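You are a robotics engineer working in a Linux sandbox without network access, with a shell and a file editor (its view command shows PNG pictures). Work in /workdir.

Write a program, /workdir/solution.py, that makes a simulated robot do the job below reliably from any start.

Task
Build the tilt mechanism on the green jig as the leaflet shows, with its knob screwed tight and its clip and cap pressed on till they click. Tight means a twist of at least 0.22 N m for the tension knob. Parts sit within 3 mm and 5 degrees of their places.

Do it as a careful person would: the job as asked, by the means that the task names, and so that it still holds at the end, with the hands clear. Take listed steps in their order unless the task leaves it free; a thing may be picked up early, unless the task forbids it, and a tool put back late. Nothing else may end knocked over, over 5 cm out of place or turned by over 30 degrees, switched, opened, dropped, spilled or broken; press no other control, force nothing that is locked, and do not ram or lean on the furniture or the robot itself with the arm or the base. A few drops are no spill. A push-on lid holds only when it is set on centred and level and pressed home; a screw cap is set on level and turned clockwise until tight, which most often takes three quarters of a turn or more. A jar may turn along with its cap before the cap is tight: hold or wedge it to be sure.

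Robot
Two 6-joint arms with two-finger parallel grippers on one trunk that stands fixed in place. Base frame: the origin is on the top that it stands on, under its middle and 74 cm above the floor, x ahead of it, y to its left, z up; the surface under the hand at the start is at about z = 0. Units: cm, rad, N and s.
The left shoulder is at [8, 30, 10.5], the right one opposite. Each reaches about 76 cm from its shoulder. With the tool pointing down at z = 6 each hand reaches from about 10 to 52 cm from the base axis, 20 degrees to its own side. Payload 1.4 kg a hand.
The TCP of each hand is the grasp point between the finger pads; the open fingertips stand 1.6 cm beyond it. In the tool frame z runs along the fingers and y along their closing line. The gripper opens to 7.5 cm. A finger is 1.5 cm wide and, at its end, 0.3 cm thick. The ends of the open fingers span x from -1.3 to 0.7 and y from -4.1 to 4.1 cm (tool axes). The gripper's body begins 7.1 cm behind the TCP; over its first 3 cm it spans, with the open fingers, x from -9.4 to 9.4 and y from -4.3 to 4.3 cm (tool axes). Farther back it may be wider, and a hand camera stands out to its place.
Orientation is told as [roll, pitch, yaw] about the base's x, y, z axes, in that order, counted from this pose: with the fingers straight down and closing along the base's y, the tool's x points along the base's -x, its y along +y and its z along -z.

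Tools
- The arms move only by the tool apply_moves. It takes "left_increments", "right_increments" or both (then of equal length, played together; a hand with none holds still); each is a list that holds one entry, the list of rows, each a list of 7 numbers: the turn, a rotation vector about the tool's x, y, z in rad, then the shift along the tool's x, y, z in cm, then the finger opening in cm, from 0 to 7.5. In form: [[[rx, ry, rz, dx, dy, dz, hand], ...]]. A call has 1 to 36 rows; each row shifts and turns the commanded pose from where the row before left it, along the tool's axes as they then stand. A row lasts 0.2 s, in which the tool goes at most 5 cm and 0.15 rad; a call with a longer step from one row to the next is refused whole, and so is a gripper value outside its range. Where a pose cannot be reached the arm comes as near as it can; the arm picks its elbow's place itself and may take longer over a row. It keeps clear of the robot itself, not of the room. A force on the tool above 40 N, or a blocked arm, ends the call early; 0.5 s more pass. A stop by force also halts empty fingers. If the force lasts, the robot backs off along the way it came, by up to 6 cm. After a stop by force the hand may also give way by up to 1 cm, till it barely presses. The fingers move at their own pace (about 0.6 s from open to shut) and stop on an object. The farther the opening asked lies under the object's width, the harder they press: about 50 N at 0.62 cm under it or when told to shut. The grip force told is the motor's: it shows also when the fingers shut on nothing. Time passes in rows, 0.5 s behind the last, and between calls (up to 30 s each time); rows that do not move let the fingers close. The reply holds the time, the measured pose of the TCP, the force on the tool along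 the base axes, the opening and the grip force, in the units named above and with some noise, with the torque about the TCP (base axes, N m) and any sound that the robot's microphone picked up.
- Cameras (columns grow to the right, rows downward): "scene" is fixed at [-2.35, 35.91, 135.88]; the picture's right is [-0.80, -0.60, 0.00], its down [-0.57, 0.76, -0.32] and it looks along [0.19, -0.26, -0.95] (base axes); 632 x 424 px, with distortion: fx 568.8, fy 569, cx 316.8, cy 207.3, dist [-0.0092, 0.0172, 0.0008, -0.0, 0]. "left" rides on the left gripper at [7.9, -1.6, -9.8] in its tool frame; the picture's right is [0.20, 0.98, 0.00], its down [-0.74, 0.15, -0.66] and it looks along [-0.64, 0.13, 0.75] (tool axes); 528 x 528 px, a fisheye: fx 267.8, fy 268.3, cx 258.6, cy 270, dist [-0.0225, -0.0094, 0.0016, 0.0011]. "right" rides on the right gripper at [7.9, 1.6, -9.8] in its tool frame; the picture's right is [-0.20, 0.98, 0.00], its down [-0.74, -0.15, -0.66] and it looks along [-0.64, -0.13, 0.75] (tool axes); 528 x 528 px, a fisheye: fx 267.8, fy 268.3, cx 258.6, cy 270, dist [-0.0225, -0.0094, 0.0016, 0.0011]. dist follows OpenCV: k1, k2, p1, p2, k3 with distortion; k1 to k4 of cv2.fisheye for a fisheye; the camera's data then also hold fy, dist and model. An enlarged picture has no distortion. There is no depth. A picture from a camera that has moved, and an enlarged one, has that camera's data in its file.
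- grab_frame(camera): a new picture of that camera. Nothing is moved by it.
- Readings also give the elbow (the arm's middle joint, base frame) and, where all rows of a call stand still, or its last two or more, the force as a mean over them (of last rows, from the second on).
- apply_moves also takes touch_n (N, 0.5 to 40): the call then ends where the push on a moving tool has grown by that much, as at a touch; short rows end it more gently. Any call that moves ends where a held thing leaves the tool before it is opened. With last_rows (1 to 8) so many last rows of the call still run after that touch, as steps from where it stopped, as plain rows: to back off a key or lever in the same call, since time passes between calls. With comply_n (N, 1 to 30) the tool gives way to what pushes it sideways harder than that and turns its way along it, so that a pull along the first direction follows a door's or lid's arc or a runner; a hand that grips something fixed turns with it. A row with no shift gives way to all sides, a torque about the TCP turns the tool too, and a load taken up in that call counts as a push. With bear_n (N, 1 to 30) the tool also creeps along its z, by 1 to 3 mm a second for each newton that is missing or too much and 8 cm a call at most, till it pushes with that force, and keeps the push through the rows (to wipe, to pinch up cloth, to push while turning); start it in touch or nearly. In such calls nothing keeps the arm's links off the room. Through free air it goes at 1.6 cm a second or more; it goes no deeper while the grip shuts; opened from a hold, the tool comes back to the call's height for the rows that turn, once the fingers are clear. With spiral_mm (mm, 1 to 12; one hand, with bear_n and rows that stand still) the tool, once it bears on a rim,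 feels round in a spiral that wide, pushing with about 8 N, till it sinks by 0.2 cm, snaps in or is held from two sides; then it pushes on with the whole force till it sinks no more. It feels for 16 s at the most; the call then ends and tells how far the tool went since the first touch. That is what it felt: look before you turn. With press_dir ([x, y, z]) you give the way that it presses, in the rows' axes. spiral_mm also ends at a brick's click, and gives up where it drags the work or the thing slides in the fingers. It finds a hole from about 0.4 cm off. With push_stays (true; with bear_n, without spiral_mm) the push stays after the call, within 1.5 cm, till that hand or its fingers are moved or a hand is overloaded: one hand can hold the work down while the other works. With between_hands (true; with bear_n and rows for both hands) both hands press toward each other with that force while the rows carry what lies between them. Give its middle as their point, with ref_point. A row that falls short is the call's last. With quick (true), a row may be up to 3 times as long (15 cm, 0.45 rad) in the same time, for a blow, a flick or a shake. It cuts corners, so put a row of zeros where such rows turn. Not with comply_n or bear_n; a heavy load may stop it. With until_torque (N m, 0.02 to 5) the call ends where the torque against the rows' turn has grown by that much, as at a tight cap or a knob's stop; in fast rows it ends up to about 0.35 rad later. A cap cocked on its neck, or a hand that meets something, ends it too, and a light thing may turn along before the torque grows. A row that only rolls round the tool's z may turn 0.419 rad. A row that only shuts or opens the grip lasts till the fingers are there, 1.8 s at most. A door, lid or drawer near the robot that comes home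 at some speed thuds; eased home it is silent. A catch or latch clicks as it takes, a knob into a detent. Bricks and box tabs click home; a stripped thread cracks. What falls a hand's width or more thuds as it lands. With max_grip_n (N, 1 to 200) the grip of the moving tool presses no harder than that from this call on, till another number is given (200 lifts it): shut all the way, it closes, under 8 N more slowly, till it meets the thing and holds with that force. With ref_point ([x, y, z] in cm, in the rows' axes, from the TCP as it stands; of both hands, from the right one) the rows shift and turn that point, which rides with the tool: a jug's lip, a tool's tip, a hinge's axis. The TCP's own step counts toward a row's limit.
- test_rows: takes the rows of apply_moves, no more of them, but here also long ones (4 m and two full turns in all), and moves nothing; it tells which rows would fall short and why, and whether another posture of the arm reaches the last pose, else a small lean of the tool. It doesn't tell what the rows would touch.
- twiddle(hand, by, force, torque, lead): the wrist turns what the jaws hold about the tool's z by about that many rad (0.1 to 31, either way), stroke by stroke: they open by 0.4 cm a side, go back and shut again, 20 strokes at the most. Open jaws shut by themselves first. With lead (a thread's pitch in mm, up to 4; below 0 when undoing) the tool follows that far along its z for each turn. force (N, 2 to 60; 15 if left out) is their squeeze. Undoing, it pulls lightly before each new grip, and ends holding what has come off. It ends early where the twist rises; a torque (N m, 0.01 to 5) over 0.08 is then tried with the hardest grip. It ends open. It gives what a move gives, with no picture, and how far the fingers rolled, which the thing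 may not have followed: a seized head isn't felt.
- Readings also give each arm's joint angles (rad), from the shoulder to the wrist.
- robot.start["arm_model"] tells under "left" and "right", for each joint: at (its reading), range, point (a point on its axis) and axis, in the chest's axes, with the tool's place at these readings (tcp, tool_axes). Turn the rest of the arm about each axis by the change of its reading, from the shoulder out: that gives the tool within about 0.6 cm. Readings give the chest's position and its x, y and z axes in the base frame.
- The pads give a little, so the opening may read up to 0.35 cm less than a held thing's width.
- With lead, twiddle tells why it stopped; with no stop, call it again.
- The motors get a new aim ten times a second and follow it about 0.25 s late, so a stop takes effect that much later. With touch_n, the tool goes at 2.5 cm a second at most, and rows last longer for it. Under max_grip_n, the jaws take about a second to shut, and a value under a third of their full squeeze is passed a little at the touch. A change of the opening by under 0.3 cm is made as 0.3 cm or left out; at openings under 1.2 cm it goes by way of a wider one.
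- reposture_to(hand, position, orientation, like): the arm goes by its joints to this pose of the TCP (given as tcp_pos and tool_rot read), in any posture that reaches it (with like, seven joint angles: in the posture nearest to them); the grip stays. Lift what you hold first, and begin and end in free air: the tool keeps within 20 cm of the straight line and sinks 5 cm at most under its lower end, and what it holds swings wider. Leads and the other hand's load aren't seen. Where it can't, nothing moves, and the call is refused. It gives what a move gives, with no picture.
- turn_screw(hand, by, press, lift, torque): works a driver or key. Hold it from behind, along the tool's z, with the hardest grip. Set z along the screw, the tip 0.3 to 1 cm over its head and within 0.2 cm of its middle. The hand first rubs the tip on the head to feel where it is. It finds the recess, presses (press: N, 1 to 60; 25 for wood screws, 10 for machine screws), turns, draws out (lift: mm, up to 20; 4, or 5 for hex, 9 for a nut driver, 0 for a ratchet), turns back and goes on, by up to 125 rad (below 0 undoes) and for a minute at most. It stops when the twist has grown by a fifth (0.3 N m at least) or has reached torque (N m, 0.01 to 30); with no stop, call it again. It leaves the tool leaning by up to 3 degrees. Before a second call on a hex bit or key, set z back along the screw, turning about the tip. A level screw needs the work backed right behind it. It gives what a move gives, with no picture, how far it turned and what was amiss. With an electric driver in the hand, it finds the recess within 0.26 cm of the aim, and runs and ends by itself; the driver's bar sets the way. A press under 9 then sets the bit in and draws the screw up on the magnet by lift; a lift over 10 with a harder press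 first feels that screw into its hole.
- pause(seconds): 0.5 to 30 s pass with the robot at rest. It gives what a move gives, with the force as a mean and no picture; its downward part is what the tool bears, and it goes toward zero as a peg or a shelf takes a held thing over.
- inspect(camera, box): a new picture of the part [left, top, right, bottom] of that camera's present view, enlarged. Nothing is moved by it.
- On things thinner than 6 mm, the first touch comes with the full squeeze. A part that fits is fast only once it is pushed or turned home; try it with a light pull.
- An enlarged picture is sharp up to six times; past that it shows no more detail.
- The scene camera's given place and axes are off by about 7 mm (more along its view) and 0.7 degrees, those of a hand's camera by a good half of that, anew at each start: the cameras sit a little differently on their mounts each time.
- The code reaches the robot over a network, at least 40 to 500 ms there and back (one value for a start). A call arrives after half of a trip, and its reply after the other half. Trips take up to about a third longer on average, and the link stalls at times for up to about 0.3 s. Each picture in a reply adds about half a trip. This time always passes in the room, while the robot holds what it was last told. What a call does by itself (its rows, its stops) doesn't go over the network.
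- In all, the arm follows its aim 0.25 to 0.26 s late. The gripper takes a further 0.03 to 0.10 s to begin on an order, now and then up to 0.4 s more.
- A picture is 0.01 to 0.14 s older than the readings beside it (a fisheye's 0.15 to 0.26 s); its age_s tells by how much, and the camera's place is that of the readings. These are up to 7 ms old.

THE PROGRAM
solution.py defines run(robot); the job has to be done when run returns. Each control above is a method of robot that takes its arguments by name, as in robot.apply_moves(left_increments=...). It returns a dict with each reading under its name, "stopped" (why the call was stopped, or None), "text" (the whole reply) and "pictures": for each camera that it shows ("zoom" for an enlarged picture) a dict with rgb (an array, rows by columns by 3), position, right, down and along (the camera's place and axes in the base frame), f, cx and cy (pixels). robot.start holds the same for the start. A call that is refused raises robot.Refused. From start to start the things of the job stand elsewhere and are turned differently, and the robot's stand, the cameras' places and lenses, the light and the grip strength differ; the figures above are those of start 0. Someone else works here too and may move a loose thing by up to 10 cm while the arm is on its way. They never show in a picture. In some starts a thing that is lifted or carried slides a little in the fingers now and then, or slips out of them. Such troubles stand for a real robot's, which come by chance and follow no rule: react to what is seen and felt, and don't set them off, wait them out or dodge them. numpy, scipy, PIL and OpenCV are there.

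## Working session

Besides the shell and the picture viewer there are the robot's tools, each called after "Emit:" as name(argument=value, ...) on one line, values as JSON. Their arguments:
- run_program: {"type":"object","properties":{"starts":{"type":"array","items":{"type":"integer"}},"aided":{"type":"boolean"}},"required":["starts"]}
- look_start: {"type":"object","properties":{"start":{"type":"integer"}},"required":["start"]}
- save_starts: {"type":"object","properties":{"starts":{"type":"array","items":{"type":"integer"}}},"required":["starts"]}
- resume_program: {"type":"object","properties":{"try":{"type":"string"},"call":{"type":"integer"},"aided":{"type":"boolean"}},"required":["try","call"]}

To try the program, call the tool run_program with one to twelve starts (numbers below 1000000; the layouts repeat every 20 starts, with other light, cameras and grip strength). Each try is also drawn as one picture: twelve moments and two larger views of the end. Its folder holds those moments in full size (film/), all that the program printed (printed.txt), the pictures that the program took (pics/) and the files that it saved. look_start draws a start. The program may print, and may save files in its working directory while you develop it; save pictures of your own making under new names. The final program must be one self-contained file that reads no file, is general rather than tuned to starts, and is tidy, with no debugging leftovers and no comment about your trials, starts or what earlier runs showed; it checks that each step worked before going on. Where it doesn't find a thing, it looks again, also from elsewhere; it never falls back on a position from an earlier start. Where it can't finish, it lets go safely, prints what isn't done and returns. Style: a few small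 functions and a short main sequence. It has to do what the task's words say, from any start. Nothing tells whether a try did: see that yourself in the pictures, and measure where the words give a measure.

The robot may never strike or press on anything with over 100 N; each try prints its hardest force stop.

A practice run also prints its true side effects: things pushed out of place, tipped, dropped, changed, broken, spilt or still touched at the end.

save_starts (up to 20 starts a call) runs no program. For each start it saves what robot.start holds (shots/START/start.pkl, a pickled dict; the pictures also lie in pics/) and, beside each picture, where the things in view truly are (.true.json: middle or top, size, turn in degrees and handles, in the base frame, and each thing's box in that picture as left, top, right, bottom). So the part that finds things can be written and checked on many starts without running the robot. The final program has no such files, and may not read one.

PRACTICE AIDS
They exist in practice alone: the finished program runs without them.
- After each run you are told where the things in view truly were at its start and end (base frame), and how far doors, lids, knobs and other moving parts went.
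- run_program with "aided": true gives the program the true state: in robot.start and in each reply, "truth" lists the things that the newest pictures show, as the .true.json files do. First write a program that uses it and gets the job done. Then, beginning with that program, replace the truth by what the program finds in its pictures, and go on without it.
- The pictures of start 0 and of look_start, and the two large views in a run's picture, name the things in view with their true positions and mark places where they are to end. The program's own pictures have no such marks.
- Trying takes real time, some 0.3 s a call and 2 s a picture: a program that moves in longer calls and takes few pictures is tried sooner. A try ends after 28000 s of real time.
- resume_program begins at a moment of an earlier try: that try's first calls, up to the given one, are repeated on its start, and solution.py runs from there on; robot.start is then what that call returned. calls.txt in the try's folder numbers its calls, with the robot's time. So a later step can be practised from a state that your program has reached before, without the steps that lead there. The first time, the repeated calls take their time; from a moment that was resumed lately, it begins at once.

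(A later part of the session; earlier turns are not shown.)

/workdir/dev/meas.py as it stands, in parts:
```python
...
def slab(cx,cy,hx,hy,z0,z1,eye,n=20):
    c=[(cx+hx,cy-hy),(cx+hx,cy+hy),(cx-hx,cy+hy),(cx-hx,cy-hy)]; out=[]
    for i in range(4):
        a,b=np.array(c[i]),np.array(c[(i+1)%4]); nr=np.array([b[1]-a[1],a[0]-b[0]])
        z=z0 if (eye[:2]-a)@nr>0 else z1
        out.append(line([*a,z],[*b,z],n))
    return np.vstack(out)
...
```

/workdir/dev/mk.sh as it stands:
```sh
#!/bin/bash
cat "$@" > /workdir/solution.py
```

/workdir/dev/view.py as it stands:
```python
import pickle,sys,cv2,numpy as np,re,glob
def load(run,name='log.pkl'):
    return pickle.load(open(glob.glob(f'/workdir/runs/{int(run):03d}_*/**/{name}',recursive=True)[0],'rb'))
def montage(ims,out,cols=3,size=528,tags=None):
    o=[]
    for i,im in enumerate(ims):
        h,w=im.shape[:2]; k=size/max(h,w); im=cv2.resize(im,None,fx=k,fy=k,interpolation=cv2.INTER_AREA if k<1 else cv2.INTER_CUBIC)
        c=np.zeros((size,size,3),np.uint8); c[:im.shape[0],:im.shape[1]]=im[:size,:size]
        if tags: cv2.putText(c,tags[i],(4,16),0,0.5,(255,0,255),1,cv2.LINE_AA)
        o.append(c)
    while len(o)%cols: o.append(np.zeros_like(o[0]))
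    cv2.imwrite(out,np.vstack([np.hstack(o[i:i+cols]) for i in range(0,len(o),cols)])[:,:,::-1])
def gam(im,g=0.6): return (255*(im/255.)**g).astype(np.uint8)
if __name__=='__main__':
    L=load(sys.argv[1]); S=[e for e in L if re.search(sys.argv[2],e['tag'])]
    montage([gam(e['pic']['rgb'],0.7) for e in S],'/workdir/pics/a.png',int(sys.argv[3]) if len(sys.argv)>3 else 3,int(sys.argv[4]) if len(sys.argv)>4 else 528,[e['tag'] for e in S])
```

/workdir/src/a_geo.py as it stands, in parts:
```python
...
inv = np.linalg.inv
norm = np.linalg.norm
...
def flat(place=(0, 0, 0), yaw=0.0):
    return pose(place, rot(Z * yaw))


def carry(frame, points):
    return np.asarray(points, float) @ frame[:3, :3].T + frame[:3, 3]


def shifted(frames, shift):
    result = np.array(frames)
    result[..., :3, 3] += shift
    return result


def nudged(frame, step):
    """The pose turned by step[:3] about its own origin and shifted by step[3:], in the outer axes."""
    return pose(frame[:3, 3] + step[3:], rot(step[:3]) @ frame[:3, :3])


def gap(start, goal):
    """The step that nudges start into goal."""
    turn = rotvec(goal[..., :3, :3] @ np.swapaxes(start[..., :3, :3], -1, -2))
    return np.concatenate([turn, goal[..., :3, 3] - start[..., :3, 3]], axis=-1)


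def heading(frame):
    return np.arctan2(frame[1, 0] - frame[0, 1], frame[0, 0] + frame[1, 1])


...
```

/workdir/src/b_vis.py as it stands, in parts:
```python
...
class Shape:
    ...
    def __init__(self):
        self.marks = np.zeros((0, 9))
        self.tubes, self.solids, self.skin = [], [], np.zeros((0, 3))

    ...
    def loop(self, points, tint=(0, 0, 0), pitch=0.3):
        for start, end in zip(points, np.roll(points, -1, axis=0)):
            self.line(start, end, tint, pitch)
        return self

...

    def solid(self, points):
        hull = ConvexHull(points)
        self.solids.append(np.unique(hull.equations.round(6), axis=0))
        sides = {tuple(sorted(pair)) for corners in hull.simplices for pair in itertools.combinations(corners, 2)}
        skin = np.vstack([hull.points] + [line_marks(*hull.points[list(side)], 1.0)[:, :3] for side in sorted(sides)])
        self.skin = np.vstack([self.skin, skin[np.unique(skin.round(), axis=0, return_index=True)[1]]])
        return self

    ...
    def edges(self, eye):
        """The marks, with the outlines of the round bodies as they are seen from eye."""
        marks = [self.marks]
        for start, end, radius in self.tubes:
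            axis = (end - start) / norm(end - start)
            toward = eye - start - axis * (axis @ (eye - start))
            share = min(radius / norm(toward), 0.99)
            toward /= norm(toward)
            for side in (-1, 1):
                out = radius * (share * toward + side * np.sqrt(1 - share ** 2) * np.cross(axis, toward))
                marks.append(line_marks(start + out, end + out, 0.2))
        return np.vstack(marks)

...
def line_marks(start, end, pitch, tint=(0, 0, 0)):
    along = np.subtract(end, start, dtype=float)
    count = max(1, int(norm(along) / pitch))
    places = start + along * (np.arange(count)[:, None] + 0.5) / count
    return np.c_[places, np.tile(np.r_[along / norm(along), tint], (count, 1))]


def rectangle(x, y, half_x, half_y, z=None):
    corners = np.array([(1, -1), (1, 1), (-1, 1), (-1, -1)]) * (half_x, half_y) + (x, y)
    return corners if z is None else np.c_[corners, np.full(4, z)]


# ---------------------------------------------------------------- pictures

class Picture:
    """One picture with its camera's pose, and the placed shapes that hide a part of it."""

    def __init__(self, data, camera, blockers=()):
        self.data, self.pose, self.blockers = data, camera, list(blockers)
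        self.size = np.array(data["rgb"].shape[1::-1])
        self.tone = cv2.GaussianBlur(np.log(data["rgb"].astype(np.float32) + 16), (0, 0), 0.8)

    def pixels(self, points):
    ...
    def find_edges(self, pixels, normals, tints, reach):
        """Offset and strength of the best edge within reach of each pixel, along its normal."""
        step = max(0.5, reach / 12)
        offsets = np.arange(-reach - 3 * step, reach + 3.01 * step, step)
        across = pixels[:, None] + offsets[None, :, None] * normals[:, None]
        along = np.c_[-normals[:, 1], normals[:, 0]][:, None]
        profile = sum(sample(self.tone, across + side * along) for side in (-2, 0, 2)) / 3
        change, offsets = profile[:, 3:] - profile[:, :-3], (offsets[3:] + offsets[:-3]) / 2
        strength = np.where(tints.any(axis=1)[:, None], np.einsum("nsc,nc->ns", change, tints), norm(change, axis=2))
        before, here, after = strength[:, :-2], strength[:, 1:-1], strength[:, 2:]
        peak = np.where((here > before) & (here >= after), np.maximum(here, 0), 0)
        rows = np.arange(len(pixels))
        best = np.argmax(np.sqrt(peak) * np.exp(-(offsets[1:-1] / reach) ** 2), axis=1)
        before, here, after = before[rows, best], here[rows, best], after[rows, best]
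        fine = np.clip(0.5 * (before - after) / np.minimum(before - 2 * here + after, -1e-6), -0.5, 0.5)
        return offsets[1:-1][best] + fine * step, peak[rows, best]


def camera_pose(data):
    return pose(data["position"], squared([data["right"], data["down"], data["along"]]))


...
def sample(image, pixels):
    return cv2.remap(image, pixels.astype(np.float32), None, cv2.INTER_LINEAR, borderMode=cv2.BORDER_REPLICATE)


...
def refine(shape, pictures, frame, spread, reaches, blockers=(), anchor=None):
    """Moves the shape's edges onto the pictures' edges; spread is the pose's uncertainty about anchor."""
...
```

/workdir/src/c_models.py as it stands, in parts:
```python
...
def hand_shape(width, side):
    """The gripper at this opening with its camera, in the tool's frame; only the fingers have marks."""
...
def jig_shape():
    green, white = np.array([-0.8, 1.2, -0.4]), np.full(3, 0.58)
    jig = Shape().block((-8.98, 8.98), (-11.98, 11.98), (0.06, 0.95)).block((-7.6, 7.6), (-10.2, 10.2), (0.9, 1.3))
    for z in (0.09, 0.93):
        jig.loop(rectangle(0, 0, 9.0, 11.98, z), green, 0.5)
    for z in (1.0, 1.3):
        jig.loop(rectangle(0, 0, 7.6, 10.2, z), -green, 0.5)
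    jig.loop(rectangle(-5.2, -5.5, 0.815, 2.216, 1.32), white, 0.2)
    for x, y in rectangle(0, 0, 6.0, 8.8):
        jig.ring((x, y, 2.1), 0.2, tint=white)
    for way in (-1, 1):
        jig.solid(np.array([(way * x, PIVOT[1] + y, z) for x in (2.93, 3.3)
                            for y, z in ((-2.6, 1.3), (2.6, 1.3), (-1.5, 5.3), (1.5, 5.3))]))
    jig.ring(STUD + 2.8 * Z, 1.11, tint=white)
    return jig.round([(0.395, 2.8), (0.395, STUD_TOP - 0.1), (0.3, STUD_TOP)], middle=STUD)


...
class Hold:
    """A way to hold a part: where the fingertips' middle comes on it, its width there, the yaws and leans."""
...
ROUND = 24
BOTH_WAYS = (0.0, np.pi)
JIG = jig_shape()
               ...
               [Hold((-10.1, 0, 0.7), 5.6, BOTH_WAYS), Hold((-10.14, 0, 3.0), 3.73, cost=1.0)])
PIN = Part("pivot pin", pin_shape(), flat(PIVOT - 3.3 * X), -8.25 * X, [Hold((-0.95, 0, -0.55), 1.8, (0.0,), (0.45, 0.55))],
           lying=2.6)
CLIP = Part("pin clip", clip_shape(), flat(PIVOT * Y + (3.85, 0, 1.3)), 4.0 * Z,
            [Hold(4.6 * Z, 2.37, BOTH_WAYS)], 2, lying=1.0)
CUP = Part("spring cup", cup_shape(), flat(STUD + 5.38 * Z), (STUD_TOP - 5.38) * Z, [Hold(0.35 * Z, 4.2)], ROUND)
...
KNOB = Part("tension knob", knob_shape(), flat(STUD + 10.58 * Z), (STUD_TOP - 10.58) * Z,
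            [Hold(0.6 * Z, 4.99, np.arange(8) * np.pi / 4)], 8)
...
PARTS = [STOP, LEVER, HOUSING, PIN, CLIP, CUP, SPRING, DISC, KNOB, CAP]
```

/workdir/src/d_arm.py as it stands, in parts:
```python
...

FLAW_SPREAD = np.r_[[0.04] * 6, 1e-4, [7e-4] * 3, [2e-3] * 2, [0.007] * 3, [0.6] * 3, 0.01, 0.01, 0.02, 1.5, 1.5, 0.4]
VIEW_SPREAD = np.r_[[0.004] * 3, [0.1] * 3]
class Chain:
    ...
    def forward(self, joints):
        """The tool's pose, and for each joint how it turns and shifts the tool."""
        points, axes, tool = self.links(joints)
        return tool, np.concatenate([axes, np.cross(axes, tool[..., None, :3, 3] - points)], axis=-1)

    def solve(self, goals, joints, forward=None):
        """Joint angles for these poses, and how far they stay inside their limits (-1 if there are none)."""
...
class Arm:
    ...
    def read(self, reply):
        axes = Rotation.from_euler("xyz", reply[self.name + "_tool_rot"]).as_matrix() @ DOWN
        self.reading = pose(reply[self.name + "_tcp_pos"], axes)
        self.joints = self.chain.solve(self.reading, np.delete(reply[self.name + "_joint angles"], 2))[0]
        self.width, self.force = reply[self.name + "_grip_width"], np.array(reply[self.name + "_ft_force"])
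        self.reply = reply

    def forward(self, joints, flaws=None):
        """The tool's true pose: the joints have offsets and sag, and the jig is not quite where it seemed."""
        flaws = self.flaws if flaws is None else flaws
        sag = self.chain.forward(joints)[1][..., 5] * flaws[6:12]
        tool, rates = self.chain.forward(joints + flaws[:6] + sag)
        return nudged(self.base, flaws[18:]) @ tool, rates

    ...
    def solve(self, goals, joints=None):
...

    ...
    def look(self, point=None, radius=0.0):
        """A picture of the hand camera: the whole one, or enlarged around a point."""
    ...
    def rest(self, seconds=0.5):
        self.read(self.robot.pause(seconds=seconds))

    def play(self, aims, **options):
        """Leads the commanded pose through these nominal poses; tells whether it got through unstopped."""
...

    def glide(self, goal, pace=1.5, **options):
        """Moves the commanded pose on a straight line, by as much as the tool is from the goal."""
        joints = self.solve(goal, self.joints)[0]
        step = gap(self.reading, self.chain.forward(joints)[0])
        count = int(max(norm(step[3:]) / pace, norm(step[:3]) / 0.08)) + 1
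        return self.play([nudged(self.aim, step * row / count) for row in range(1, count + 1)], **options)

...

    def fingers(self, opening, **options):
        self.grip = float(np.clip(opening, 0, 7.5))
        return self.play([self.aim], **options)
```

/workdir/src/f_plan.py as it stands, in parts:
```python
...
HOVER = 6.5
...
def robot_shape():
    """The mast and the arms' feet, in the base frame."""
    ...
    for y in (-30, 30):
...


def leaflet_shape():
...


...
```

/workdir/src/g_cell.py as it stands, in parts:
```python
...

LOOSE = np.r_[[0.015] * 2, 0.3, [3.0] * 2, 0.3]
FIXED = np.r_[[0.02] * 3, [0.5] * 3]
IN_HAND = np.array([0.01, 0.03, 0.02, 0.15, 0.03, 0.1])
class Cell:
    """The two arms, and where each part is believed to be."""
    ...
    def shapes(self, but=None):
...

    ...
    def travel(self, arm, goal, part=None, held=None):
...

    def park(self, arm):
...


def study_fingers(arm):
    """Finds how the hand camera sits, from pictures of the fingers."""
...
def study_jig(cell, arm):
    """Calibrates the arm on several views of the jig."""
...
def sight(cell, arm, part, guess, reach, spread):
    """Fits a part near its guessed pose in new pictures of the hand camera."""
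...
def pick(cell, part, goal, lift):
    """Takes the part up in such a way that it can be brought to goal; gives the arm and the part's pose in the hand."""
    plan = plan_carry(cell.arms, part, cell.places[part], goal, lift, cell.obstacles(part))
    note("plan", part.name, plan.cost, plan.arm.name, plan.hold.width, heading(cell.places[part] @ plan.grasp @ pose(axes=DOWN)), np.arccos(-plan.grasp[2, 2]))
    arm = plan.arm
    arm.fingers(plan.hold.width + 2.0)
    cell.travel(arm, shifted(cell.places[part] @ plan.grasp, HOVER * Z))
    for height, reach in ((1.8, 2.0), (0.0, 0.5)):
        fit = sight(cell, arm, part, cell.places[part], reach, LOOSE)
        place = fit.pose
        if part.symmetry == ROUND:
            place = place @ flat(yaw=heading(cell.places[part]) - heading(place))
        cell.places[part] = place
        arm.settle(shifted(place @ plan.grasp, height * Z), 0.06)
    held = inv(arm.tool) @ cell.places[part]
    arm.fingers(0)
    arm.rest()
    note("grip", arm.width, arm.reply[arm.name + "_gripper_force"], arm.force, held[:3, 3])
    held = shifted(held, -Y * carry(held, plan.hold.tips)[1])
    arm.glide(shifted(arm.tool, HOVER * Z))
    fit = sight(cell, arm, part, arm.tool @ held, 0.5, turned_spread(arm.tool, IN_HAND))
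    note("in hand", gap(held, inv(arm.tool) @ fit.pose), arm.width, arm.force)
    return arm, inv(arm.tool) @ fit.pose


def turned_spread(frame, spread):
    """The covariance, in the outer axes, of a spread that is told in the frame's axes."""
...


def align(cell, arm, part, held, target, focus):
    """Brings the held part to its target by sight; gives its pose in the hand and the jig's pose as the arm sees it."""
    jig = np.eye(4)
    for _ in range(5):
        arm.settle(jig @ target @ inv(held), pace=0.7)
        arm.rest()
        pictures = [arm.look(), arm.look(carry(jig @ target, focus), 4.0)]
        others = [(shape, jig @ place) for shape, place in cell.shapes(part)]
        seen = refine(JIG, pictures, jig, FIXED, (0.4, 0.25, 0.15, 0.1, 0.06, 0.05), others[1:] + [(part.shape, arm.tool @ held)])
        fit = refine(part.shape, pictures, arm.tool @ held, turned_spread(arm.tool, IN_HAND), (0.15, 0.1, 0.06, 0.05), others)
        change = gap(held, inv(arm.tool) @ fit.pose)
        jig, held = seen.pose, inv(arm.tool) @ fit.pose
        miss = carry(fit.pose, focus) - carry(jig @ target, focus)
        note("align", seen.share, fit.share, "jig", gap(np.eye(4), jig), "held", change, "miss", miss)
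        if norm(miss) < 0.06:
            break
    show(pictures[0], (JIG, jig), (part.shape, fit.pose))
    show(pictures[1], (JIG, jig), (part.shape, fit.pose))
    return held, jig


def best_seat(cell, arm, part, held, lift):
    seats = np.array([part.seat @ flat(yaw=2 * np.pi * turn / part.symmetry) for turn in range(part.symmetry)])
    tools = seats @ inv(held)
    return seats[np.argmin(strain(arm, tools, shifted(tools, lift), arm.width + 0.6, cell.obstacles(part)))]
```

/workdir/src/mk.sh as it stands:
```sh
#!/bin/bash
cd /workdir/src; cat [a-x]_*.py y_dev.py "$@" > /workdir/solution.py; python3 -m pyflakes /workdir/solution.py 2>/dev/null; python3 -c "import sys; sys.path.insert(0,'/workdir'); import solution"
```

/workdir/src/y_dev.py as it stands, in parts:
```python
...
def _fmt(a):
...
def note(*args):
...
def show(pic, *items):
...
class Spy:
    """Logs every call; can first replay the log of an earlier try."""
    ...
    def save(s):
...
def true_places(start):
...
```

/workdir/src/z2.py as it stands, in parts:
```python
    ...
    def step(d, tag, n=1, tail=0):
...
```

View /workdir/pics/a.png

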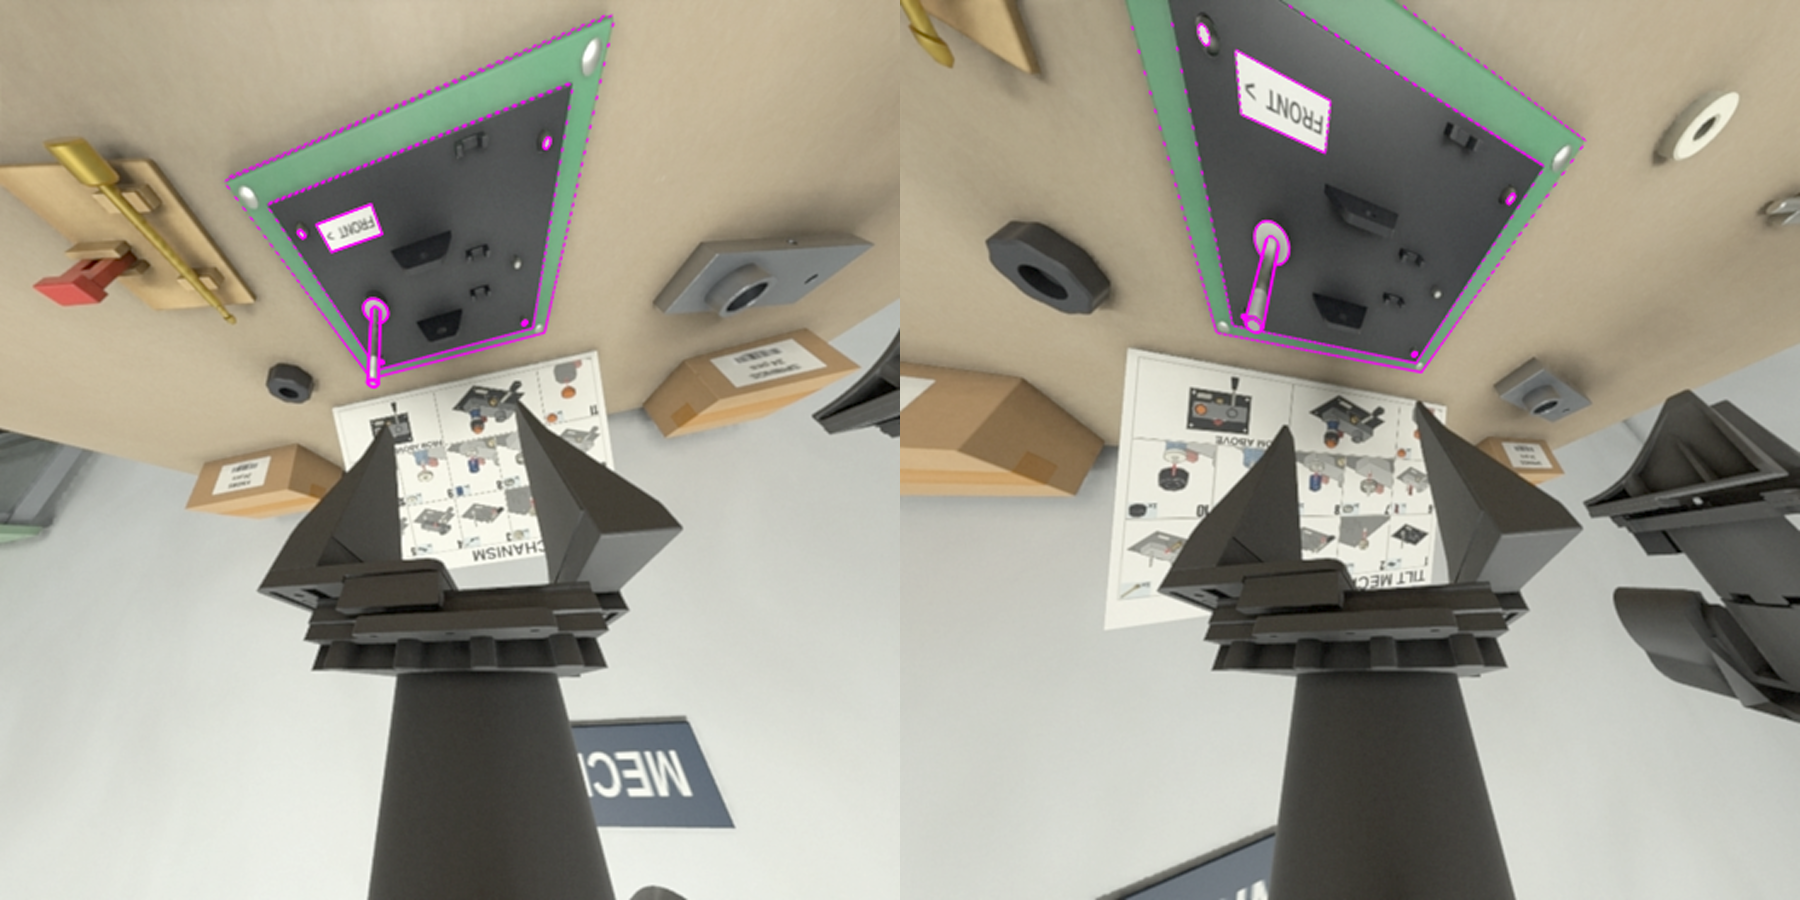

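```bash
cd /workdir/src; python3 - <<'EOF'
s=open('b_vis.py').read()
s=s.replace('''self.tubes, self.solids, self.skin = [], [], np.zeros((0, 3))''','''self.tubes, self.walls, self.solids, self.skin = [], [], [], np.zeros((0, 3))''')
s=s.replace('''    def solid(self''','''    def slab(self, outline, low, high, tint):
        """A slab of which only the outline shows: the foot of each wall that faces the eye, else its top."""
        for start, end in zip(outline, np.roll(outline, -1, axis=0)):
            self.walls.append([line_marks((*start, z), (*end, z), 0.5, tint) for z in (low, high)])
        return self

    def solid(self''')
s=s.replace('''        marks = [self.marks]
''','''        marks = [self.marks]
        for foot, top in self.walls:
            marks.append(foot if np.cross(foot[0, 3:6], Z) @ (eye - foot[0, :3]) > 0 else top)
''')
s=s.replace('''        self.tone = cv2.GaussianBlur(np.log(data["rgb"].astype(np.float32) + 16), (0, 0), 0.8)
''','''        self.light = cv2.GaussianBlur((data["rgb"].astype(np.float32) / 255) ** GAMMA, (0, 0), 0.8)
        self.tone = np.log(255 * self.light ** (1 / GAMMA) + 16)
''')
s=s.replace('''        profile = sum(sample(self.tone, across + side * along) for side in (-2, 0, 2)) / 3
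        change, offsets = profile[:, 3:] - profile[:, :-3], (offsets[3:] + offsets[:-3]) / 2
        strength = np.where(tints.any(axis=1)[:, None], np.einsum("nsc,nc->ns", change, tints), norm(change, axis=2))
        before, here, after = strength[:, :-2], strength[:, 1:-1], strength[:, 2:]
        peak = np.where((here > before) & (here >= after), np.maximum(here, 0), 0)
''','''        light = sum(sample(self.light, across + side * along) for side in (-2, 0, 2)) / 3
        tone = np.log(255 * light ** (1 / GAMMA) + 16)
        change, offsets = tone[:, 3:] - tone[:, :-3], (offsets[3:] + offsets[:-3]) / 2
        strength = np.where(tints.any(axis=1)[:, None], np.einsum("nsc,nc->ns", change, tints), norm(change, axis=2))
        slope = norm(light[:, 3:] - light[:, :-3], axis=2)
        before, here, after = slope[:, :-2], slope[:, 1:-1], slope[:, 2:]
        peak = np.where((here > before) & (here >= after), np.maximum(strength[:, 1:-1], 0), 0)
''')
s=s.replace("# ---------------------------------------------------------------- pictures\n","# ---------------------------------------------------------------- pictures\n\nGAMMA = 1.0\n\n")
open('b_vis.py','w').write(s)
s=open('c_models.py').read()
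s=s.replace('''    for z in (0.09, 0.93):
        jig.loop(rectangle(0, 0, 9.0, 11.98, z), green, 0.5)
    for z in (1.0, 1.3):
        jig.loop(rectangle(0, 0, 7.6, 10.2, z), -green, 0.5)
''','''    jig.slab(rectangle(0, 0, 9.0, 11.98), 0.09, 0.93, green).slab(rectangle(0, 0, 7.6, 10.2), 1.0, 1.3, -green)
''')
open('c_models.py','w').write(s)
EOF
./mk.sh z1.py; cd ../dev; cat > t6.py <<'EOF'
from lg import *
from view import load,montage
L={e['tag']:e for e in load(5)}
Cd=pickle.load(open('c5c.pkl','rb'))
for g in(.3,1,1.5,2.2):
  S.GAMMA=g; D=[]
  for i,C in Cd.items():
    e=L[f'v{i}raw']; blk=[(hand_shape(7.5,1),C@inv(camera_pose(e['pic']))@e['T'])]
    P={t:Picture(L[f'v{i}{t}']['pic'],C,blk) for t in('raw','all','mid','stud')}
    out=[]
    for use in(['raw'],['raw','stud'],['raw','all','mid','stud']):
        f=refine(JIG,[P[t] for t in use],np.eye(4),[.05]*3+[2]*3,(.3,.2,.12,.08,.05,.05)); out.append(np.r_[gap(np.eye(4),f.pose),f.share])
    D.append(out)
  D=np.array(D); print(g,*[S._fmt(D[:,k,:6].mean(0))+'+-'+S._fmt(D[:,k,:6].std(0))+f'{D[:,k,6].mean():.2f}\n' for k in range(3)])
EOF
python3 t6.py
```

```text
0.3 [-0.02 0.12 -0.05 -0.01 -0.02 -0.06]+-[0.11 0.12 0.04 0.02 0.01 0.02]0.93
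 [-0.09 0.05 -0.04 -0.00 -0.01 -0.06]+-[0.05 0.10 0.07 0.02 0.01 0.02]0.89
 [-0.04 -0.02 0.01 0.00 -0.01 -0.03]+-[0.04 0.03 0.03 0.01 0.01 0.01]0.90

1 [-0.03 0.10 -0.04 -0.01 -0.02 -0.04]+-[0.09 0.11 0.03 0.02 0.01 0.01]0.92
 [-0.09 0.03 -0.03 -0.00 -0.01 -0.04]+-[0.05 0.09 0.05 0.02 0.01 0.02]0.89
 [-0.04 -0.03 0.01 0.00 -0.01 -0.01]+-[0.03 0.03 0.02 0.00 0.01 0.01]0.90

1.5 [-0.04 0.07 -0.04 -0.01 -0.02 -0.02]+-[0.08 0.11 0.03 0.03 0.01 0.01]0.92
 [-0.08 -0.01 -0.02 -0.01 -0.01 -0.03]+-[0.06 0.08 0.03 0.02 0.00 0.01]0.89
 [-0.04 -0.04 0.01 -0.00 -0.00 -0.00]+-[0.03 0.05 0.02 0.00 0.01 0.01]0.90

2.2 [-0.05 0.02 -0.05 -0.02 -0.02 0.00]+-[0.07 0.11 0.03 0.03 0.01 0.01]0.90
 [-0.07 -0.09 0.01 -0.01 -0.00 -0.01]+-[0.07 0.10 0.02 0.01 0.01 0.01]0.89
 [-0.02 -0.06 0.01 -0.00 -0.00 0.01]+-[0.04 0.06 0.02 0.01 0.01 0.01]0.89
```

```bash
cd /workdir/src; python3 - <<'EOF'
import re
s=open('b_vis.py').read().replace('GAMMA = 1.0','GAMMA = 1.6'); open('b_vis.py','w').write(s)
s=open('d_arm.py').read()
s=s.replace("0.01, 0.01, 0.02, 1.5, 1.5, 0.4]","0.002, 0.002, 0.02, 1.5, 1.5, 0.1]")
a=s.index("    def glide("); b=s.index("    def fingers(")
s=s[:a]+'''    def error(self, goal):
        """The step from the pose that is read now to the one that would be read at the goal."""
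        return gap(self.reading, self.chain.forward(self.solve(goal, self.joints)[0])[0])

    def move(self, step, pace=1.5, **options):
        count = int(max(norm(step[3:]) / pace, norm(step[:3]) / 0.08)) + 1
        return self.play([nudged(self.aim, step * row / count) for row in range(1, count + 1)], **options)

    def glide(self, goal, pace=1.5, **options):
        """Goes straight to the goal, leaving behind whatever the arm pressed with."""
        return self.move(self.error(goal) + gap(self.aim, self.reading), pace, **options)

    def settle(self, goal, within=0.1, weights=np.ones(3), pace=1.5):
        """Glides to the goal and makes up for the joints' friction, in half steps since they stick and slip."""
        free = norm(self.error(goal)[3:]) < 0.4 or self.glide(goal, pace)
        for _ in range(7):
            error = self.error(goal)
            if not free or norm(error * np.r_[4, 4, 4, weights]) < within:
                break
            free = self.move(0.55 * error)
        return free

'''+s[b:]
open('d_arm.py','w').write(s)
s=open('c_models.py').read()
s=s.replace("[Hold(4.6 * Z, 2.37, BOTH_WAYS)]","[Hold(4.6 * Z, 2.37, BOTH_WAYS), Hold(4.6 * Z, 1.19, (-np.pi / 2, np.pi / 2), cost=0.5)]").replace("Hold((-0.95, 0, -0.55)","Hold((-1.0, 0, -0.55)")
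open('c_models.py','w').write(s)
s=open('g_cell.py').read()
s=s.replace("LOOSE = np.r_[[0.015] * 2, 0.3, [3.0] * 2, 0.3]","LOOSE = np.r_[[0.01] * 2, 0.3, [3.0] * 2, 0.15]")
s=s.replace('''    for height, reach in ((1.8, 2.0), (0.0, 0.5)):
''','''    hover_hook(cell, arm, part, plan)
    for height, reach in ((1.8, 2.0), (0.0, 0.5)):
''').replace("height * Z), 0.06)","height * Z), 0.3 if height else 0.1)")
a=s.index("def align("); b=s.index("def best_seat(")
s=s[:a]+'''def align(cell, arm, part, held, target, focus):
    """Brings the held part to its target by sight; gives its pose in the hand and the jig's pose as the arm sees it."""
    jig, across = np.eye(4), 1 - 0.7 * np.abs(part.entry) / norm(part.entry)
    arm.glide(shifted(target, 0.5 * part.entry / norm(part.entry)) @ inv(held), 1.0)
    for attempt in range(4):
        arm.rest()
        pictures = [arm.look(), arm.look(carry(jig @ target, focus), 4.0)]
        others = [(shape, jig @ place) for shape, place in cell.shapes(part)]
        seen = refine(JIG, pictures, jig, FIXED, (0.4, 0.25, 0.15, 0.1, 0.06, 0.05), others[1:] + [(part.shape, arm.tool @ held)])
        fit = refine(part.shape, pictures, arm.tool @ held, turned_spread(arm.tool, IN_HAND), (0.15, 0.1, 0.06, 0.05), others)
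        change = gap(held, inv(arm.tool) @ fit.pose)
        jig, held = seen.pose, inv(arm.tool) @ fit.pose
        miss = carry(fit.pose, focus) - carry(jig @ target, focus)
        note("align", seen.share, fit.share, "jig", gap(np.eye(4), jig), "held", change, "miss", miss)
        if attempt and norm(miss * across) < 0.12:
            break
        arm.settle(jig @ target @ inv(held), 0.07, across, 0.7)
    show(pictures[0], (JIG, jig), (part.shape, fit.pose))
    show(pictures[1], (JIG, jig), (part.shape, fit.pose))
    return held, jig


def push(arm, goal, way, lag=0.45, stride=0.3):
    """Pushes the tool along way toward the goal, until it gets there or trails its command by lag; gives what is left."""
    ahead = arm.error(shifted(arm.tool, way))[3:]
    for _ in range(60):
        left, behind = gap(arm.tool, goal)[3:] @ way, gap(arm.reading, arm.aim)[3:] @ ahead
        note("   push", left, "lag", behind, "off", gap(goal, arm.tool), arm.force)
        if left < 0 or behind > lag or not arm.move(np.r_[0, 0, 0, ahead * min(stride, lag + 0.15 - behind)], 0.3):
            break
    return left


'''+s[b:]
open('g_cell.py','w').write(s)
EOF
cat > z1.py <<'EOF'
def setup(robot):
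    cell = Cell(robot)
    cell.jig, cell.places = true_places(robot.start)
    jig = cell.jig
    for arm in cell.arms: arm.base = inv(jig)
    cell.fixtures = [(robot_shape(), inv(jig)), (leaflet_shape(), np.eye(4))]
    for arm in cell.arms:
        cell.park(arm)
        study_fingers(arm)
    for arm in cell.arms:
        study_jig(cell, arm)
        note('flaws', arm.flaws / FLAW_SPREAD)
    return cell

def hover_hook(cell, arm, part, plan):
    r = arm.robot.grab_frame(camera=arm.name)
    t = dict(r, truth=r['truth'] + [dict(name='mounting plate', centre=cell.jig[:3, 3])])
    now = true_places(t)[1].get(part)
    if now is not None and norm(gap(now, cell.places[part])[3:]) > 0.5:
        note('MOVED', part.name, gap(cell.places[part], now))
        cell.places[part] = now @ flat(yaw=heading(cell.places[part]) - heading(now)) if part.symmetry == ROUND else now
        cell.travel(arm, shifted(cell.places[part] @ plan.grasp, HOVER * Z))

def tell(arm, part):
    r = arm.robot.grab_frame(camera=arm.name)
    note('TRUTH', [(t['centre'], t['yaw'], t['tilt'], t['foot_top_z']) for t in r['truth'] if t['name'] == part.name])

def bring(cell, part):
    lift = part.entry * (1 + 0.35 / norm(part.entry))
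    arm, held = pick(cell, part, part.seat, lift)
    seat = best_seat(cell, arm, part, held, lift)
    cell.travel(arm, shifted(seat, lift + (1.0 if lift[2] + seat[2, 3] > 10 else 3.0) * Z - 1.0 * X * (part is PIN)) @ inv(held), part, held)
    held, jig = align(cell, arm, part, held, shifted(seat, lift), 8.25 * X * (part is PIN))
    return arm, held, jig, seat

def leave(cell, arm, part, jig, seat):
    arm.rest(); show(arm.look(carry(jig, seat[:3, 3]), 6), (JIG, jig), (part.shape, jig @ seat))
    arm.glide(arm.tool)
    arm.fingers(arm.width + 0.8)
    arm.glide(shifted(arm.tool, -1.0 * X * (part is PIN) + 2.5 * Z))
    cell.places[part] = seat
    sight(cell, arm, part, jig @ seat, 0.5, LOOSE)
    tell(arm, part)

def job(robot):
    cell = setup(robot)
    for part in PARTS[:8]:
        arm, held, jig, seat = bring(cell, part)
        way = -part.entry / norm(part.entry)
        push(arm, jig @ shifted(seat, 0.5 * way) @ inv(held), way, 1.2 if part is CLIP else 0.5, 0.5 if norm(part.entry) > 5 else 0.3)
        leave(cell, arm, part, jig, seat)
    arm, held, jig, seat = bring(cell, KNOB)
    push(arm, jig @ shifted(seat, -0.5 * Z) @ inv(held), -Z, 0.4)
    arm.rest(); show(arm.look(carry(jig, seat[:3, 3]), 6), (JIG, jig)); tell(arm, KNOB)

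def run(robot):
    spy = Spy(robot)
    try: job(spy)
    finally: spy.save()
EOF
./mk.sh z1.py
```

```text
(no output)
```

Emit:
run_program(starts=[0], aided=true)

```text
start 0: the program crashed; ended at 398 s after 344 calls; force stops 0; side effects: tm cup is still touched; picture: runs/011_start0/film.png
truly, at the start (base frame, cm): rubber stop middle [30.2, 16.3, 0.7], turned -146.0 degrees; height lever middle [27.5, 36.7, 0.7], turned -161.0 degrees; rocker housing middle [49.9, 32.4, 2.6], turned 78.0 degrees; pivot pin middle [34.2, -20.2, 2.6], turned -101.0 degrees; spring cup middle [21.8, -9.9, 0.6], turned -140.0 degrees; tension spring middle [9.6, -15.9, 2.0], turned -120.0 degrees; thrust disc middle [27.1, -36.6, 0.5], turned -142.0 degrees; pin clip middle [33.4, -24.9, 3.8], turned -101.0 degrees; tension knob middle [47.5, -23.8, 1.5], turned 35.0 degrees; knob cap middle [22.3, -1.3, 0.9], turned 166.0 degrees; pin rest middle [33.9, -22.6, 1.4], turned -101.0 degrees; mounting plate middle [41.4, -2.0, 6.6], turned -90.0 degrees; stock box middle [69.9, 45.0, 4.5], turned -87.0 degrees; stock box middle [68.9, -48.0, 5.0], turned -92.0 degrees; tilt mechanism leaflet middle [65.0, -2.6, 13.3], turned -92.0 degrees
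truly, at the end (base frame, cm): rubber stop middle [41.4, 5.4, 2.0], turned -149.0 degrees; height lever middle [36.1, 2.0, 2.0], turned -90.0 degrees; rocker housing middle [36.2, -11.8, 11.8], turned 35.0 degrees; pivot pin middle [40.5, -2.4, 3.9], turned -90.0 degrees; spring cup middle [21.8, -10.1, 6.9], turned -140.0 degrees; tension spring middle [9.6, -15.9, 2.0], turned -120.0 degrees; thrust disc middle [27.1, -36.6, 0.5], turned -142.0 degrees; pin clip middle [50.3, -2.2, 1.3], turned -111.0 degrees; tension knob middle [47.5, -23.8, 1.5], turned 35.0 degrees; knob cap middle [22.3, -1.3, 0.9], turned 166.0 degrees; pin rest middle [33.9, -22.7, 1.4], turned -101.0 degrees; mounting plate middle [41.4, -2.0, 6.6], turned -90.0 degrees; tilt mechanism leaflet middle [65.0, -2.6, 13.3], turned -92.0 degrees
Traceback (most recent call last):
  File "solution.py", line 1097, in run
    try: job(spy)
         ~~~^^^^^
  File "solution.py", line 1087, in job
    arm, held, jig, seat = bring(cell, part)
                           ~~~~~^^^^^^^^^^^^
  File "solution.py", line 1071, in bring
    cell.travel(arm, shifted(seat, lift + (1.0 if lift[2] + seat[2, 3] > 10 else 3.0) * Z - 1.0 * X * (part is PIN)) @ inv(held), part, held)
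    ~~~~~~~~~~~^^^^^^^^^^^^^^^^^^^^^^^^^^^^^^^^^^^^^^^^^^^^^^^^^^^^^^^^^^^^^^^^^^^^^^^^^^^^^^^^^^^^^^^^^^^^^^^^^^^^^^^^^^^^^^^^^^^^^^^^^^^^^^
  File "solution.py", line 843, in travel
    arm.swing(route(arm, goal, [(part.shape, held)] if part else [], self.obstacles(part)))
              ~~~~~^^^^^^^^^^^^^^^^^^^^^^^^^^^^^^^^^^^^^^^^^^^^^^^^^^^^^^^^^^^^^^^^^^^^^^^
  File "solution.py", line 798, in route
    raise Trouble(f"the {arm.name} arm can't reach its goal")
<run_path>.Trouble: the left arm can't reach its goal
```

```bash
cd /workdir; cat runs/011*/notes.txt | awk 'NR>20' | grep -v ' push ' | cut -c1-220
```

```text
  71 view right 0.89 [-0.24 0.03 0.18 -0.22 0.10 -0.22]
  71 flaws [-0.16 -0.36 -0.06 -0.08 -0.15 0.36 0.00 -0.48 -0.57 -0.21 0.13 -0.34 -0.28 0.75 -0.18 1.62 0.40 -1.49 -0.35 -1.04 -0.10 -0.07 0.07 -0.17]
  71 plan rubber stop 0.05 left 2.20 -0.45 0.05
  77 sight rubber stop 0.93 [-0.04 -0.13 -0.01 -0.01 -0.03 -0.00] -0.00
  80 sight rubber stop 0.97 [-0.04 -0.14 -0.01 -0.03 0.02 -0.00] -0.00
  85 grip 1.76 49.60 [-1.80 0.90 -0.20] [0.24 0.02 2.01]
  88 sight rubber stop 0.54 [0.05 0.00 -0.01 0.05 -0.03 0.02] 6.31
  88 in hand [-0.04 0.03 0.01 -0.05 0.00 -0.00] 1.76 [0.00 -0.80 -1.70]
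  93 align 0.90 0.62 jig [-0.16 -0.21 -0.05 -0.07 0.05 0.11] held [0.03 -0.04 -0.01 -0.00 0.00 0.01] miss [-0.10 -0.07 0.19]
 103 align 0.91 0.63 jig [-0.13 -0.18 -0.08 -0.07 0.05 0.08] held [0.01 -0.02 -0.00 -0.01 -0.00 0.01] miss [-0.04 0.05 -0.08]
 118 sight rubber stop 0.97 [-0.06 -0.13 0.19 -0.04 -0.03 0.01] 1.37
 119 TRUTH [([41.4, 5.4, 2.0], -150.0, 0, [1.3, 2.8])]
 119 plan height lever 1.04 left 1.97 -1.24 0.15
 125 sight height lever 0.62 [0.08 -0.05 -0.55 -0.24 0.01 0.04] 0.04
 129 sight height lever 0.65 [0.05 0.15 0.20 -0.01 0.12 0.01] 0.05
 133 grip 2.12 49.90 [-2.10 -0.60 0.10] [0.19 0.03 1.92]
 137 sight height lever 0.77 [0.91 0.31 -0.23 -0.02 0.03 -0.03] 6.36
 137 in hand [0.03 0.96 0.23 0.04 -0.01 0.02] 2.12 [0.30 -0.10 -2.80]
 142 align 0.96 0.61 jig [-0.05 -0.33 0.02 -0.06 -0.02 0.03] held [0.03 -0.63 0.06 0.00 0.02 -0.04] miss [-0.12 0.11 0.34]
 148 align 0.96 0.63 jig [0.05 -0.26 0.02 -0.07 -0.01 -0.01] held [-0.05 -0.42 0.11 -0.01 0.00 0.00] miss [0.05 -0.01 0.10]
 160 sight height lever 0.39 [0.02 -0.09 0.25 0.01 0.09 0.07] 1.37
 161 TRUTH [([36.1, 2.0, 2.3], -90.0, 9, [0.3, 4.3])]
 161 plan rocker housing 0.91 left 5.60 1.36 0.45
 167 sight rocker housing 0.79 [0.62 -0.28 -0.10 -0.28 0.15 0.00] 0.00
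 171 sight rocker housing 0.79 [0.06 0.18 0.01 0.05 0.08 0.04] 0.05
 175 grip 5.58 50.50 [3.00 -0.80 1.30] [-8.65 -0.02 6.65]
 179 sight rocker housing 0.85 [-0.30 0.09 0.09 -0.03 -0.13 -0.04] 5.95
 179 in hand [-0.06 0.31 -0.07 0.15 0.01 -0.00] 5.58 [0.60 -0.20 -5.50]
 185 align 0.79 0.67 jig [-0.51 0.15 -0.08 0.04 -0.10 0.07] held [0.01 0.04 -0.25 0.02 0.02 -0.02] miss [-0.32 0.54 -0.21]
 195 align 0.81 0.66 jig [-0.58 0.14 -0.07 0.01 -0.11 0.01] held [-0.04 -0.01 -0.15 0.01 0.02 -0.01] miss [0.09 0.01 0.10]
 213 sight rocker housing 0.20 [0.04 -0.04 -0.25 0.13 -0.20 0.05] 2.93
 214 TRUTH [([41.5, -1.8, 11.8], -90.0, 3, [8.7, 14.9])]
 214 plan pivot pin 1.31 right 1.80 -0.19 0.55
 221 sight pivot pin 0.76 [-0.01 -0.05 -0.49 -0.15 -0.08 -0.03] 2.57
 225 sight pivot pin 0.82 [-0.08 -0.38 0.14 -0.04 0.12 0.01] 2.58
 229 grip 1.66 50.10 [-0.10 -1.40 1.20] [-0.97 -0.02 1.72]
 233 sight pivot pin 0.76 [-0.25 0.08 0.62 0.02 -0.00 0.03] 8.95
 233 in hand [-0.10 0.03 -0.67 -0.03 -0.00 -0.02] 1.66 [1.30 -1.60 -2.60]
 238 align 0.88 0.79 jig [0.22 -0.08 -0.13 -0.01 0.05 0.13] held [-0.01 0.23 -0.08 0.01 -0.00 -0.01] miss [-0.58 -0.28 -0.09]
 244 align 0.87 0.80 jig [0.28 -0.07 -0.15 -0.03 0.07 0.14] held [0.01 0.04 0.06 -0.00 -0.00 0.00] miss [0.02 0.01 -0.11]
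 271 sight pivot pin 0.70 [0.00 0.03 -0.43 -1.14 0.09 -0.05] 4.09
 272 TRUTH [([40.5, -2.4, 3.9], -90.0, 90, [2.8, 5.0])]
 272 plan pin clip 1.00 right 2.37 -0.19 0.35
 277 sight pin clip 0.65 [-0.15 0.04 -2.06 -0.17 -0.23 -0.05] 0.95
 280 sight pin clip 0.60 [-0.17 0.06 -0.74 0.10 -0.07 -0.08] 0.87
 285 grip 2.32 50.20 [-2.60 -1.30 0.70] [1.66 0.01 5.90]
 288 sight pin clip 0.57 [-0.13 0.62 0.37 0.04 0.01 0.00] 7.16
 288 in hand [0.13 0.57 -0.45 -0.00 -0.00 0.10] 2.32 [0.10 0.80 -2.70]
 293 align 0.60 0.70 jig [0.06 0.13 0.12 -0.07 -0.09 -0.11] held [-0.15 -0.21 0.60 -0.04 0.01 -0.00] miss [-0.10 -0.04 0.51]
 301 align 0.66 0.77 jig [-0.02 0.18 0.02 -0.00 -0.19 -0.18] held [-0.20 -0.30 0.48 -0.01 0.01 -0.01] miss [-0.03 0.12 0.08]
 305 align 0.65 0.76 jig [0.03 0.11 0.08 -0.01 -0.17 -0.12] held [-0.12 0.01 0.21 0.01 0.01 -0.02] miss [-0.06 0.01 -0.16]
 319 sight pin clip 0.31 [-0.01 -0.00 -0.64 -0.47 -0.23 -0.00] 1.18
 320 TRUTH [([50.3, -2.2, 1.3], -111.0, 103, [0.0, 2.7])]
 320 plan spring cup 1.07 left 4.20 -1.13 0.45
 327 sight spring cup 0.80 [-0.12 -0.02 4.32 0.14 -0.41 0.06] 0.06
 331 sight spring cup 0.88 [-0.28 0.07 -1.65 -0.22 0.11 0.09] 0.15
 341 grip 4.04 50.10 [-0.70 1.30 5.40] [0.17 0.01 1.95]
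 344 sight spring cup 0.82 [0.03 -0.02 -0.02 0.01 0.03 0.01] 6.57
 344 in hand [-0.02 0.02 0.03 0.03 0.02 -0.03] 4.04 [0.90 -1.40 -1.60]
 344 real time 290.19 cpu 21.73
```

```bash
cd /workdir; awk '$1>=103 && $1<=320' runs/011*/notes.txt | grep -E ' push |>>' | cut -c1-150; ls runs/011*/ov
```

```text
 103    push 1.87 lag -0.11 off [-0.02 0.02 -0.05 -0.04 0.05 1.87] [0.70 -0.40 -1.00]
 104    push 1.59 lag -0.09 off [-0.02 0.02 -0.05 -0.07 0.05 1.59] [-2.10 1.80 -1.10]
 105    push 1.35 lag -0.03 off [-0.02 0.02 -0.05 -0.09 0.06 1.35] [-2.60 1.90 -1.90]
 106    push 1.16 lag 0.08 off [-0.31 -0.27 -0.00 -0.00 0.01 1.16] [6.00 -3.10 3.40]
 107    push 1.11 lag 0.33 off [-0.36 -0.37 -0.00 -0.00 0.01 1.11] [7.30 -4.20 5.20]
 108    push 0.73 lag 0.25 off [-0.42 -0.47 -0.06 0.01 -0.00 0.73] [1.20 -0.30 2.20]
 109    push 0.46 lag 0.28 off [-0.42 -0.47 -0.06 -0.02 -0.01 0.46] [-0.20 -0.40 1.40]
 110    push 0.26 lag 0.38 off [-0.42 -0.47 -0.06 -0.00 -0.02 0.26] [5.80 -4.20 9.80]
 111    push 0.21 lag 0.60 off [-0.47 -0.57 -0.00 -0.01 -0.01 0.21] [5.20 -3.80 11.00]
 148    push 2.30 lag 0.01 off [0.04 -0.50 -0.28 0.02 -0.01 2.30] [0.30 -1.10 -0.20]
 149    push 2.00 lag 0.01 off [0.10 -0.44 -0.27 -0.02 0.06 2.00] [5.00 -4.50 -0.10]
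 150    push 1.88 lag 0.19 off [-0.01 -0.56 -0.29 0.03 0.01 1.88] [-0.10 -1.80 1.20]
 151    push 1.75 lag 0.37 off [-0.17 -0.73 -0.32 0.01 0.01 1.75] [5.10 -3.10 7.90]
 152    push 1.70 lag 0.59 off [-0.17 -0.67 -0.20 -0.00 0.03 1.70] [-0.70 0.10 8.30]
 195    push 10.26 lag -0.41 off [0.06 -0.03 0.24 0.07 0.11 10.26] [-1.00 1.20 -5.40]
 196    push 9.67 lag -0.50 off [0.28 0.22 0.06 -0.04 0.12 9.67] [6.20 -3.30 -0.20]
 197    push 9.27 lag -0.40 off [0.28 0.33 0.13 0.00 0.12 9.27] [6.20 -4.00 -0.90]
 198    push 8.84 lag -0.34 off [0.28 0.33 0.13 -0.02 0.12 8.84] [4.30 -1.60 -0.80]
 199    push 8.22 lag -0.45 off [0.28 0.34 0.24 -0.02 0.18 8.22] [6.70 -3.20 -1.20]
 200    push 7.82 lag -0.35 off [0.28 0.34 0.13 -0.02 0.10 7.82] [-1.10 0.90 -4.80]
 201    push 7.28 lag -0.39 off [0.29 0.34 0.12 -0.03 0.06 7.28] [6.70 -3.60 1.60]
 202    push 7.06 lag -0.11 off [-0.62 0.22 -0.00 -0.11 0.01 7.06] [4.10 -1.10 1.30]
 203    push 6.79 lag 0.11 off [-1.03 0.32 -0.05 -0.13 0.03 6.79] [3.90 0.50 4.30]
 204    push 6.54 lag 0.36 off [-1.31 0.11 0.05 -0.12 0.06 6.54] [4.30 1.90 9.40]
 205    push 6.42 lag 0.53 off [-1.47 0.01 -0.02 -0.15 0.04 6.42] [2.10 2.50 12.00]
 244    push 9.07 lag 0.12 off [0.01 0.28 0.04 -9.07 0.03 -0.07] [-0.90 -0.80 -1.50]
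 245    push 8.60 lag 0.14 off [0.05 0.06 -0.22 -8.60 0.10 0.06] [-2.90 -3.20 -1.20]
 246    push 8.08 lag 0.13 off [-0.05 -0.05 -0.28 -8.08 0.04 0.08] [-2.30 -2.70 -0.70]
 247    push 7.57 lag 0.12 off [-0.10 0.07 -0.31 -7.57 -0.06 0.08] [-3.00 -3.50 -0.60]
 248    push 7.07 lag 0.11 off [-0.10 0.07 -0.30 -7.07 -0.03 0.09] [-1.80 -2.90 -1.20]
 249    push 6.57 lag 0.12 off [-0.20 0.08 -0.36 -6.57 -0.03 -0.03] [-2.50 -3.30 -1.30]
 250    push 6.06 lag 0.11 off [-0.11 0.20 -0.24 -6.06 0.02 -0.00] [-3.70 -3.10 -0.80]
 251    push 5.67 lag 0.22 off [-0.11 0.21 -0.24 -5.67 0.06 0.07] [-2.50 -3.60 -0.70]
 252    push 5.18 lag 0.16 off [-0.07 0.21 -0.21 -5.18 0.04 0.05] [-3.00 -2.50 -2.80]
 253    push 4.71 lag 0.17 off [-0.07 0.22 -0.21 -4.71 0.03 0.01] [-2.00 -2.10 0.90]
 254    push 4.28 lag 0.22 off [-0.12 0.23 -0.24 -4.28 0.03 -0.03] [-4.50 -3.90 -1.80]
 255    push 3.83 lag 0.20 off [-0.12 0.23 -0.24 -3.83 -0.00 0.01] [-3.60 -5.20 -1.50]
 256    push 3.42 lag 0.24 off [-0.22 0.29 -0.24 -3.42 0.02 0.04] [-1.50 0.40 -1.00]
 257    push 3.02 lag 0.25 off [-0.32 0.30 -0.30 -3.02 0.00 -0.00] [-3.50 -4.50 -1.80]
 258    push 2.69 lag 0.31 off [-0.32 0.30 -0.30 -2.69 -0.01 0.01] [-2.80 -3.20 -1.30]
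 259    push 2.26 lag 0.22 off [-0.33 0.19 -0.30 -2.26 -0.01 -0.01] [-3.60 -4.50 -1.70]
 260    push 1.91 lag 0.30 off [-0.38 0.43 -0.21 -1.91 -0.00 -0.02] [-4.00 -3.80 -1.20]
 261    push 1.62 lag 0.36 off [-0.33 0.43 -0.18 -1.62 -0.02 -0.01] [-4.10 -3.20 -1.80]
 262    push 1.44 lag 0.47 off [-0.57 0.66 0.07 -1.44 -0.08 0.00] [-2.80 2.90 1.90]
 263    push 1.40 lag 0.61 off [-0.81 0.83 -0.02 -1.40 -0.09 -0.02] [-6.80 -3.40 0.40]
 305    push 4.70 lag -0.10 off [0.23 0.34 -0.15 -0.01 -0.02 4.70] [2.80 2.80 1.40]
 306    push 4.43 lag -0.07 off [0.17 0.57 -0.18 -0.07 -0.04 4.43] [-3.60 -2.80 -1.90]
 307    push 4.39 lag 0.19 off [0.28 0.40 -0.13 -0.10 -0.04 4.39] [4.90 4.10 8.10]
 308    push 4.34 lag 0.44 off [0.28 0.40 -0.13 -0.11 -0.04 4.34] [3.20 3.20 10.50]
 309    push 4.25 lag 0.66 off [0.34 0.18 -0.11 -0.11 -0.06 4.25] [2.50 2.90 13.10]
 310    push 4.20 lag 0.90 off [0.56 -0.04 -0.15 -0.13 -0.08 4.20] [1.70 1.40 14.90]
 311    push 4.13 lag 1.13 off [0.61 -0.10 -0.13 -0.15 -0.08 4.13] [0.70 0.60 17.40]
 312    push 4.10 lag 1.32 off [0.61 -0.10 -0.01 -0.20 0.00 4.10] [0.00 0.50 20.00]
0077_001.jpg
0080_002.jpg
0088_003.jpg
0103_004.jpg
0103_005.jpg
0113_006.jpg
0118_007.jpg
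0125_008.jpg
0129_009.jpg
0137_010.jpg
0148_011.jpg
0148_012.jpg
0154_013.jpg
0160_014.jpg
0167_015.jpg
0171_016.jpg
0179_017.jpg
0195_018.jpg
0195_019.jpg
0207_020.jpg
0213_021.jpg
0221_022.jpg
0225_023.jpg
0233_024.jpg
0244_025.jpg
0244_026.jpg
0265_027.jpg
0271_028.jpg
0277_029.jpg
0280_030.jpg
0288_031.jpg
0305_032.jpg
0305_033.jpg
0314_034.jpg
0319_035.jpg
0327_036.jpg
0331_037.jpg
0344_038.jpg
```

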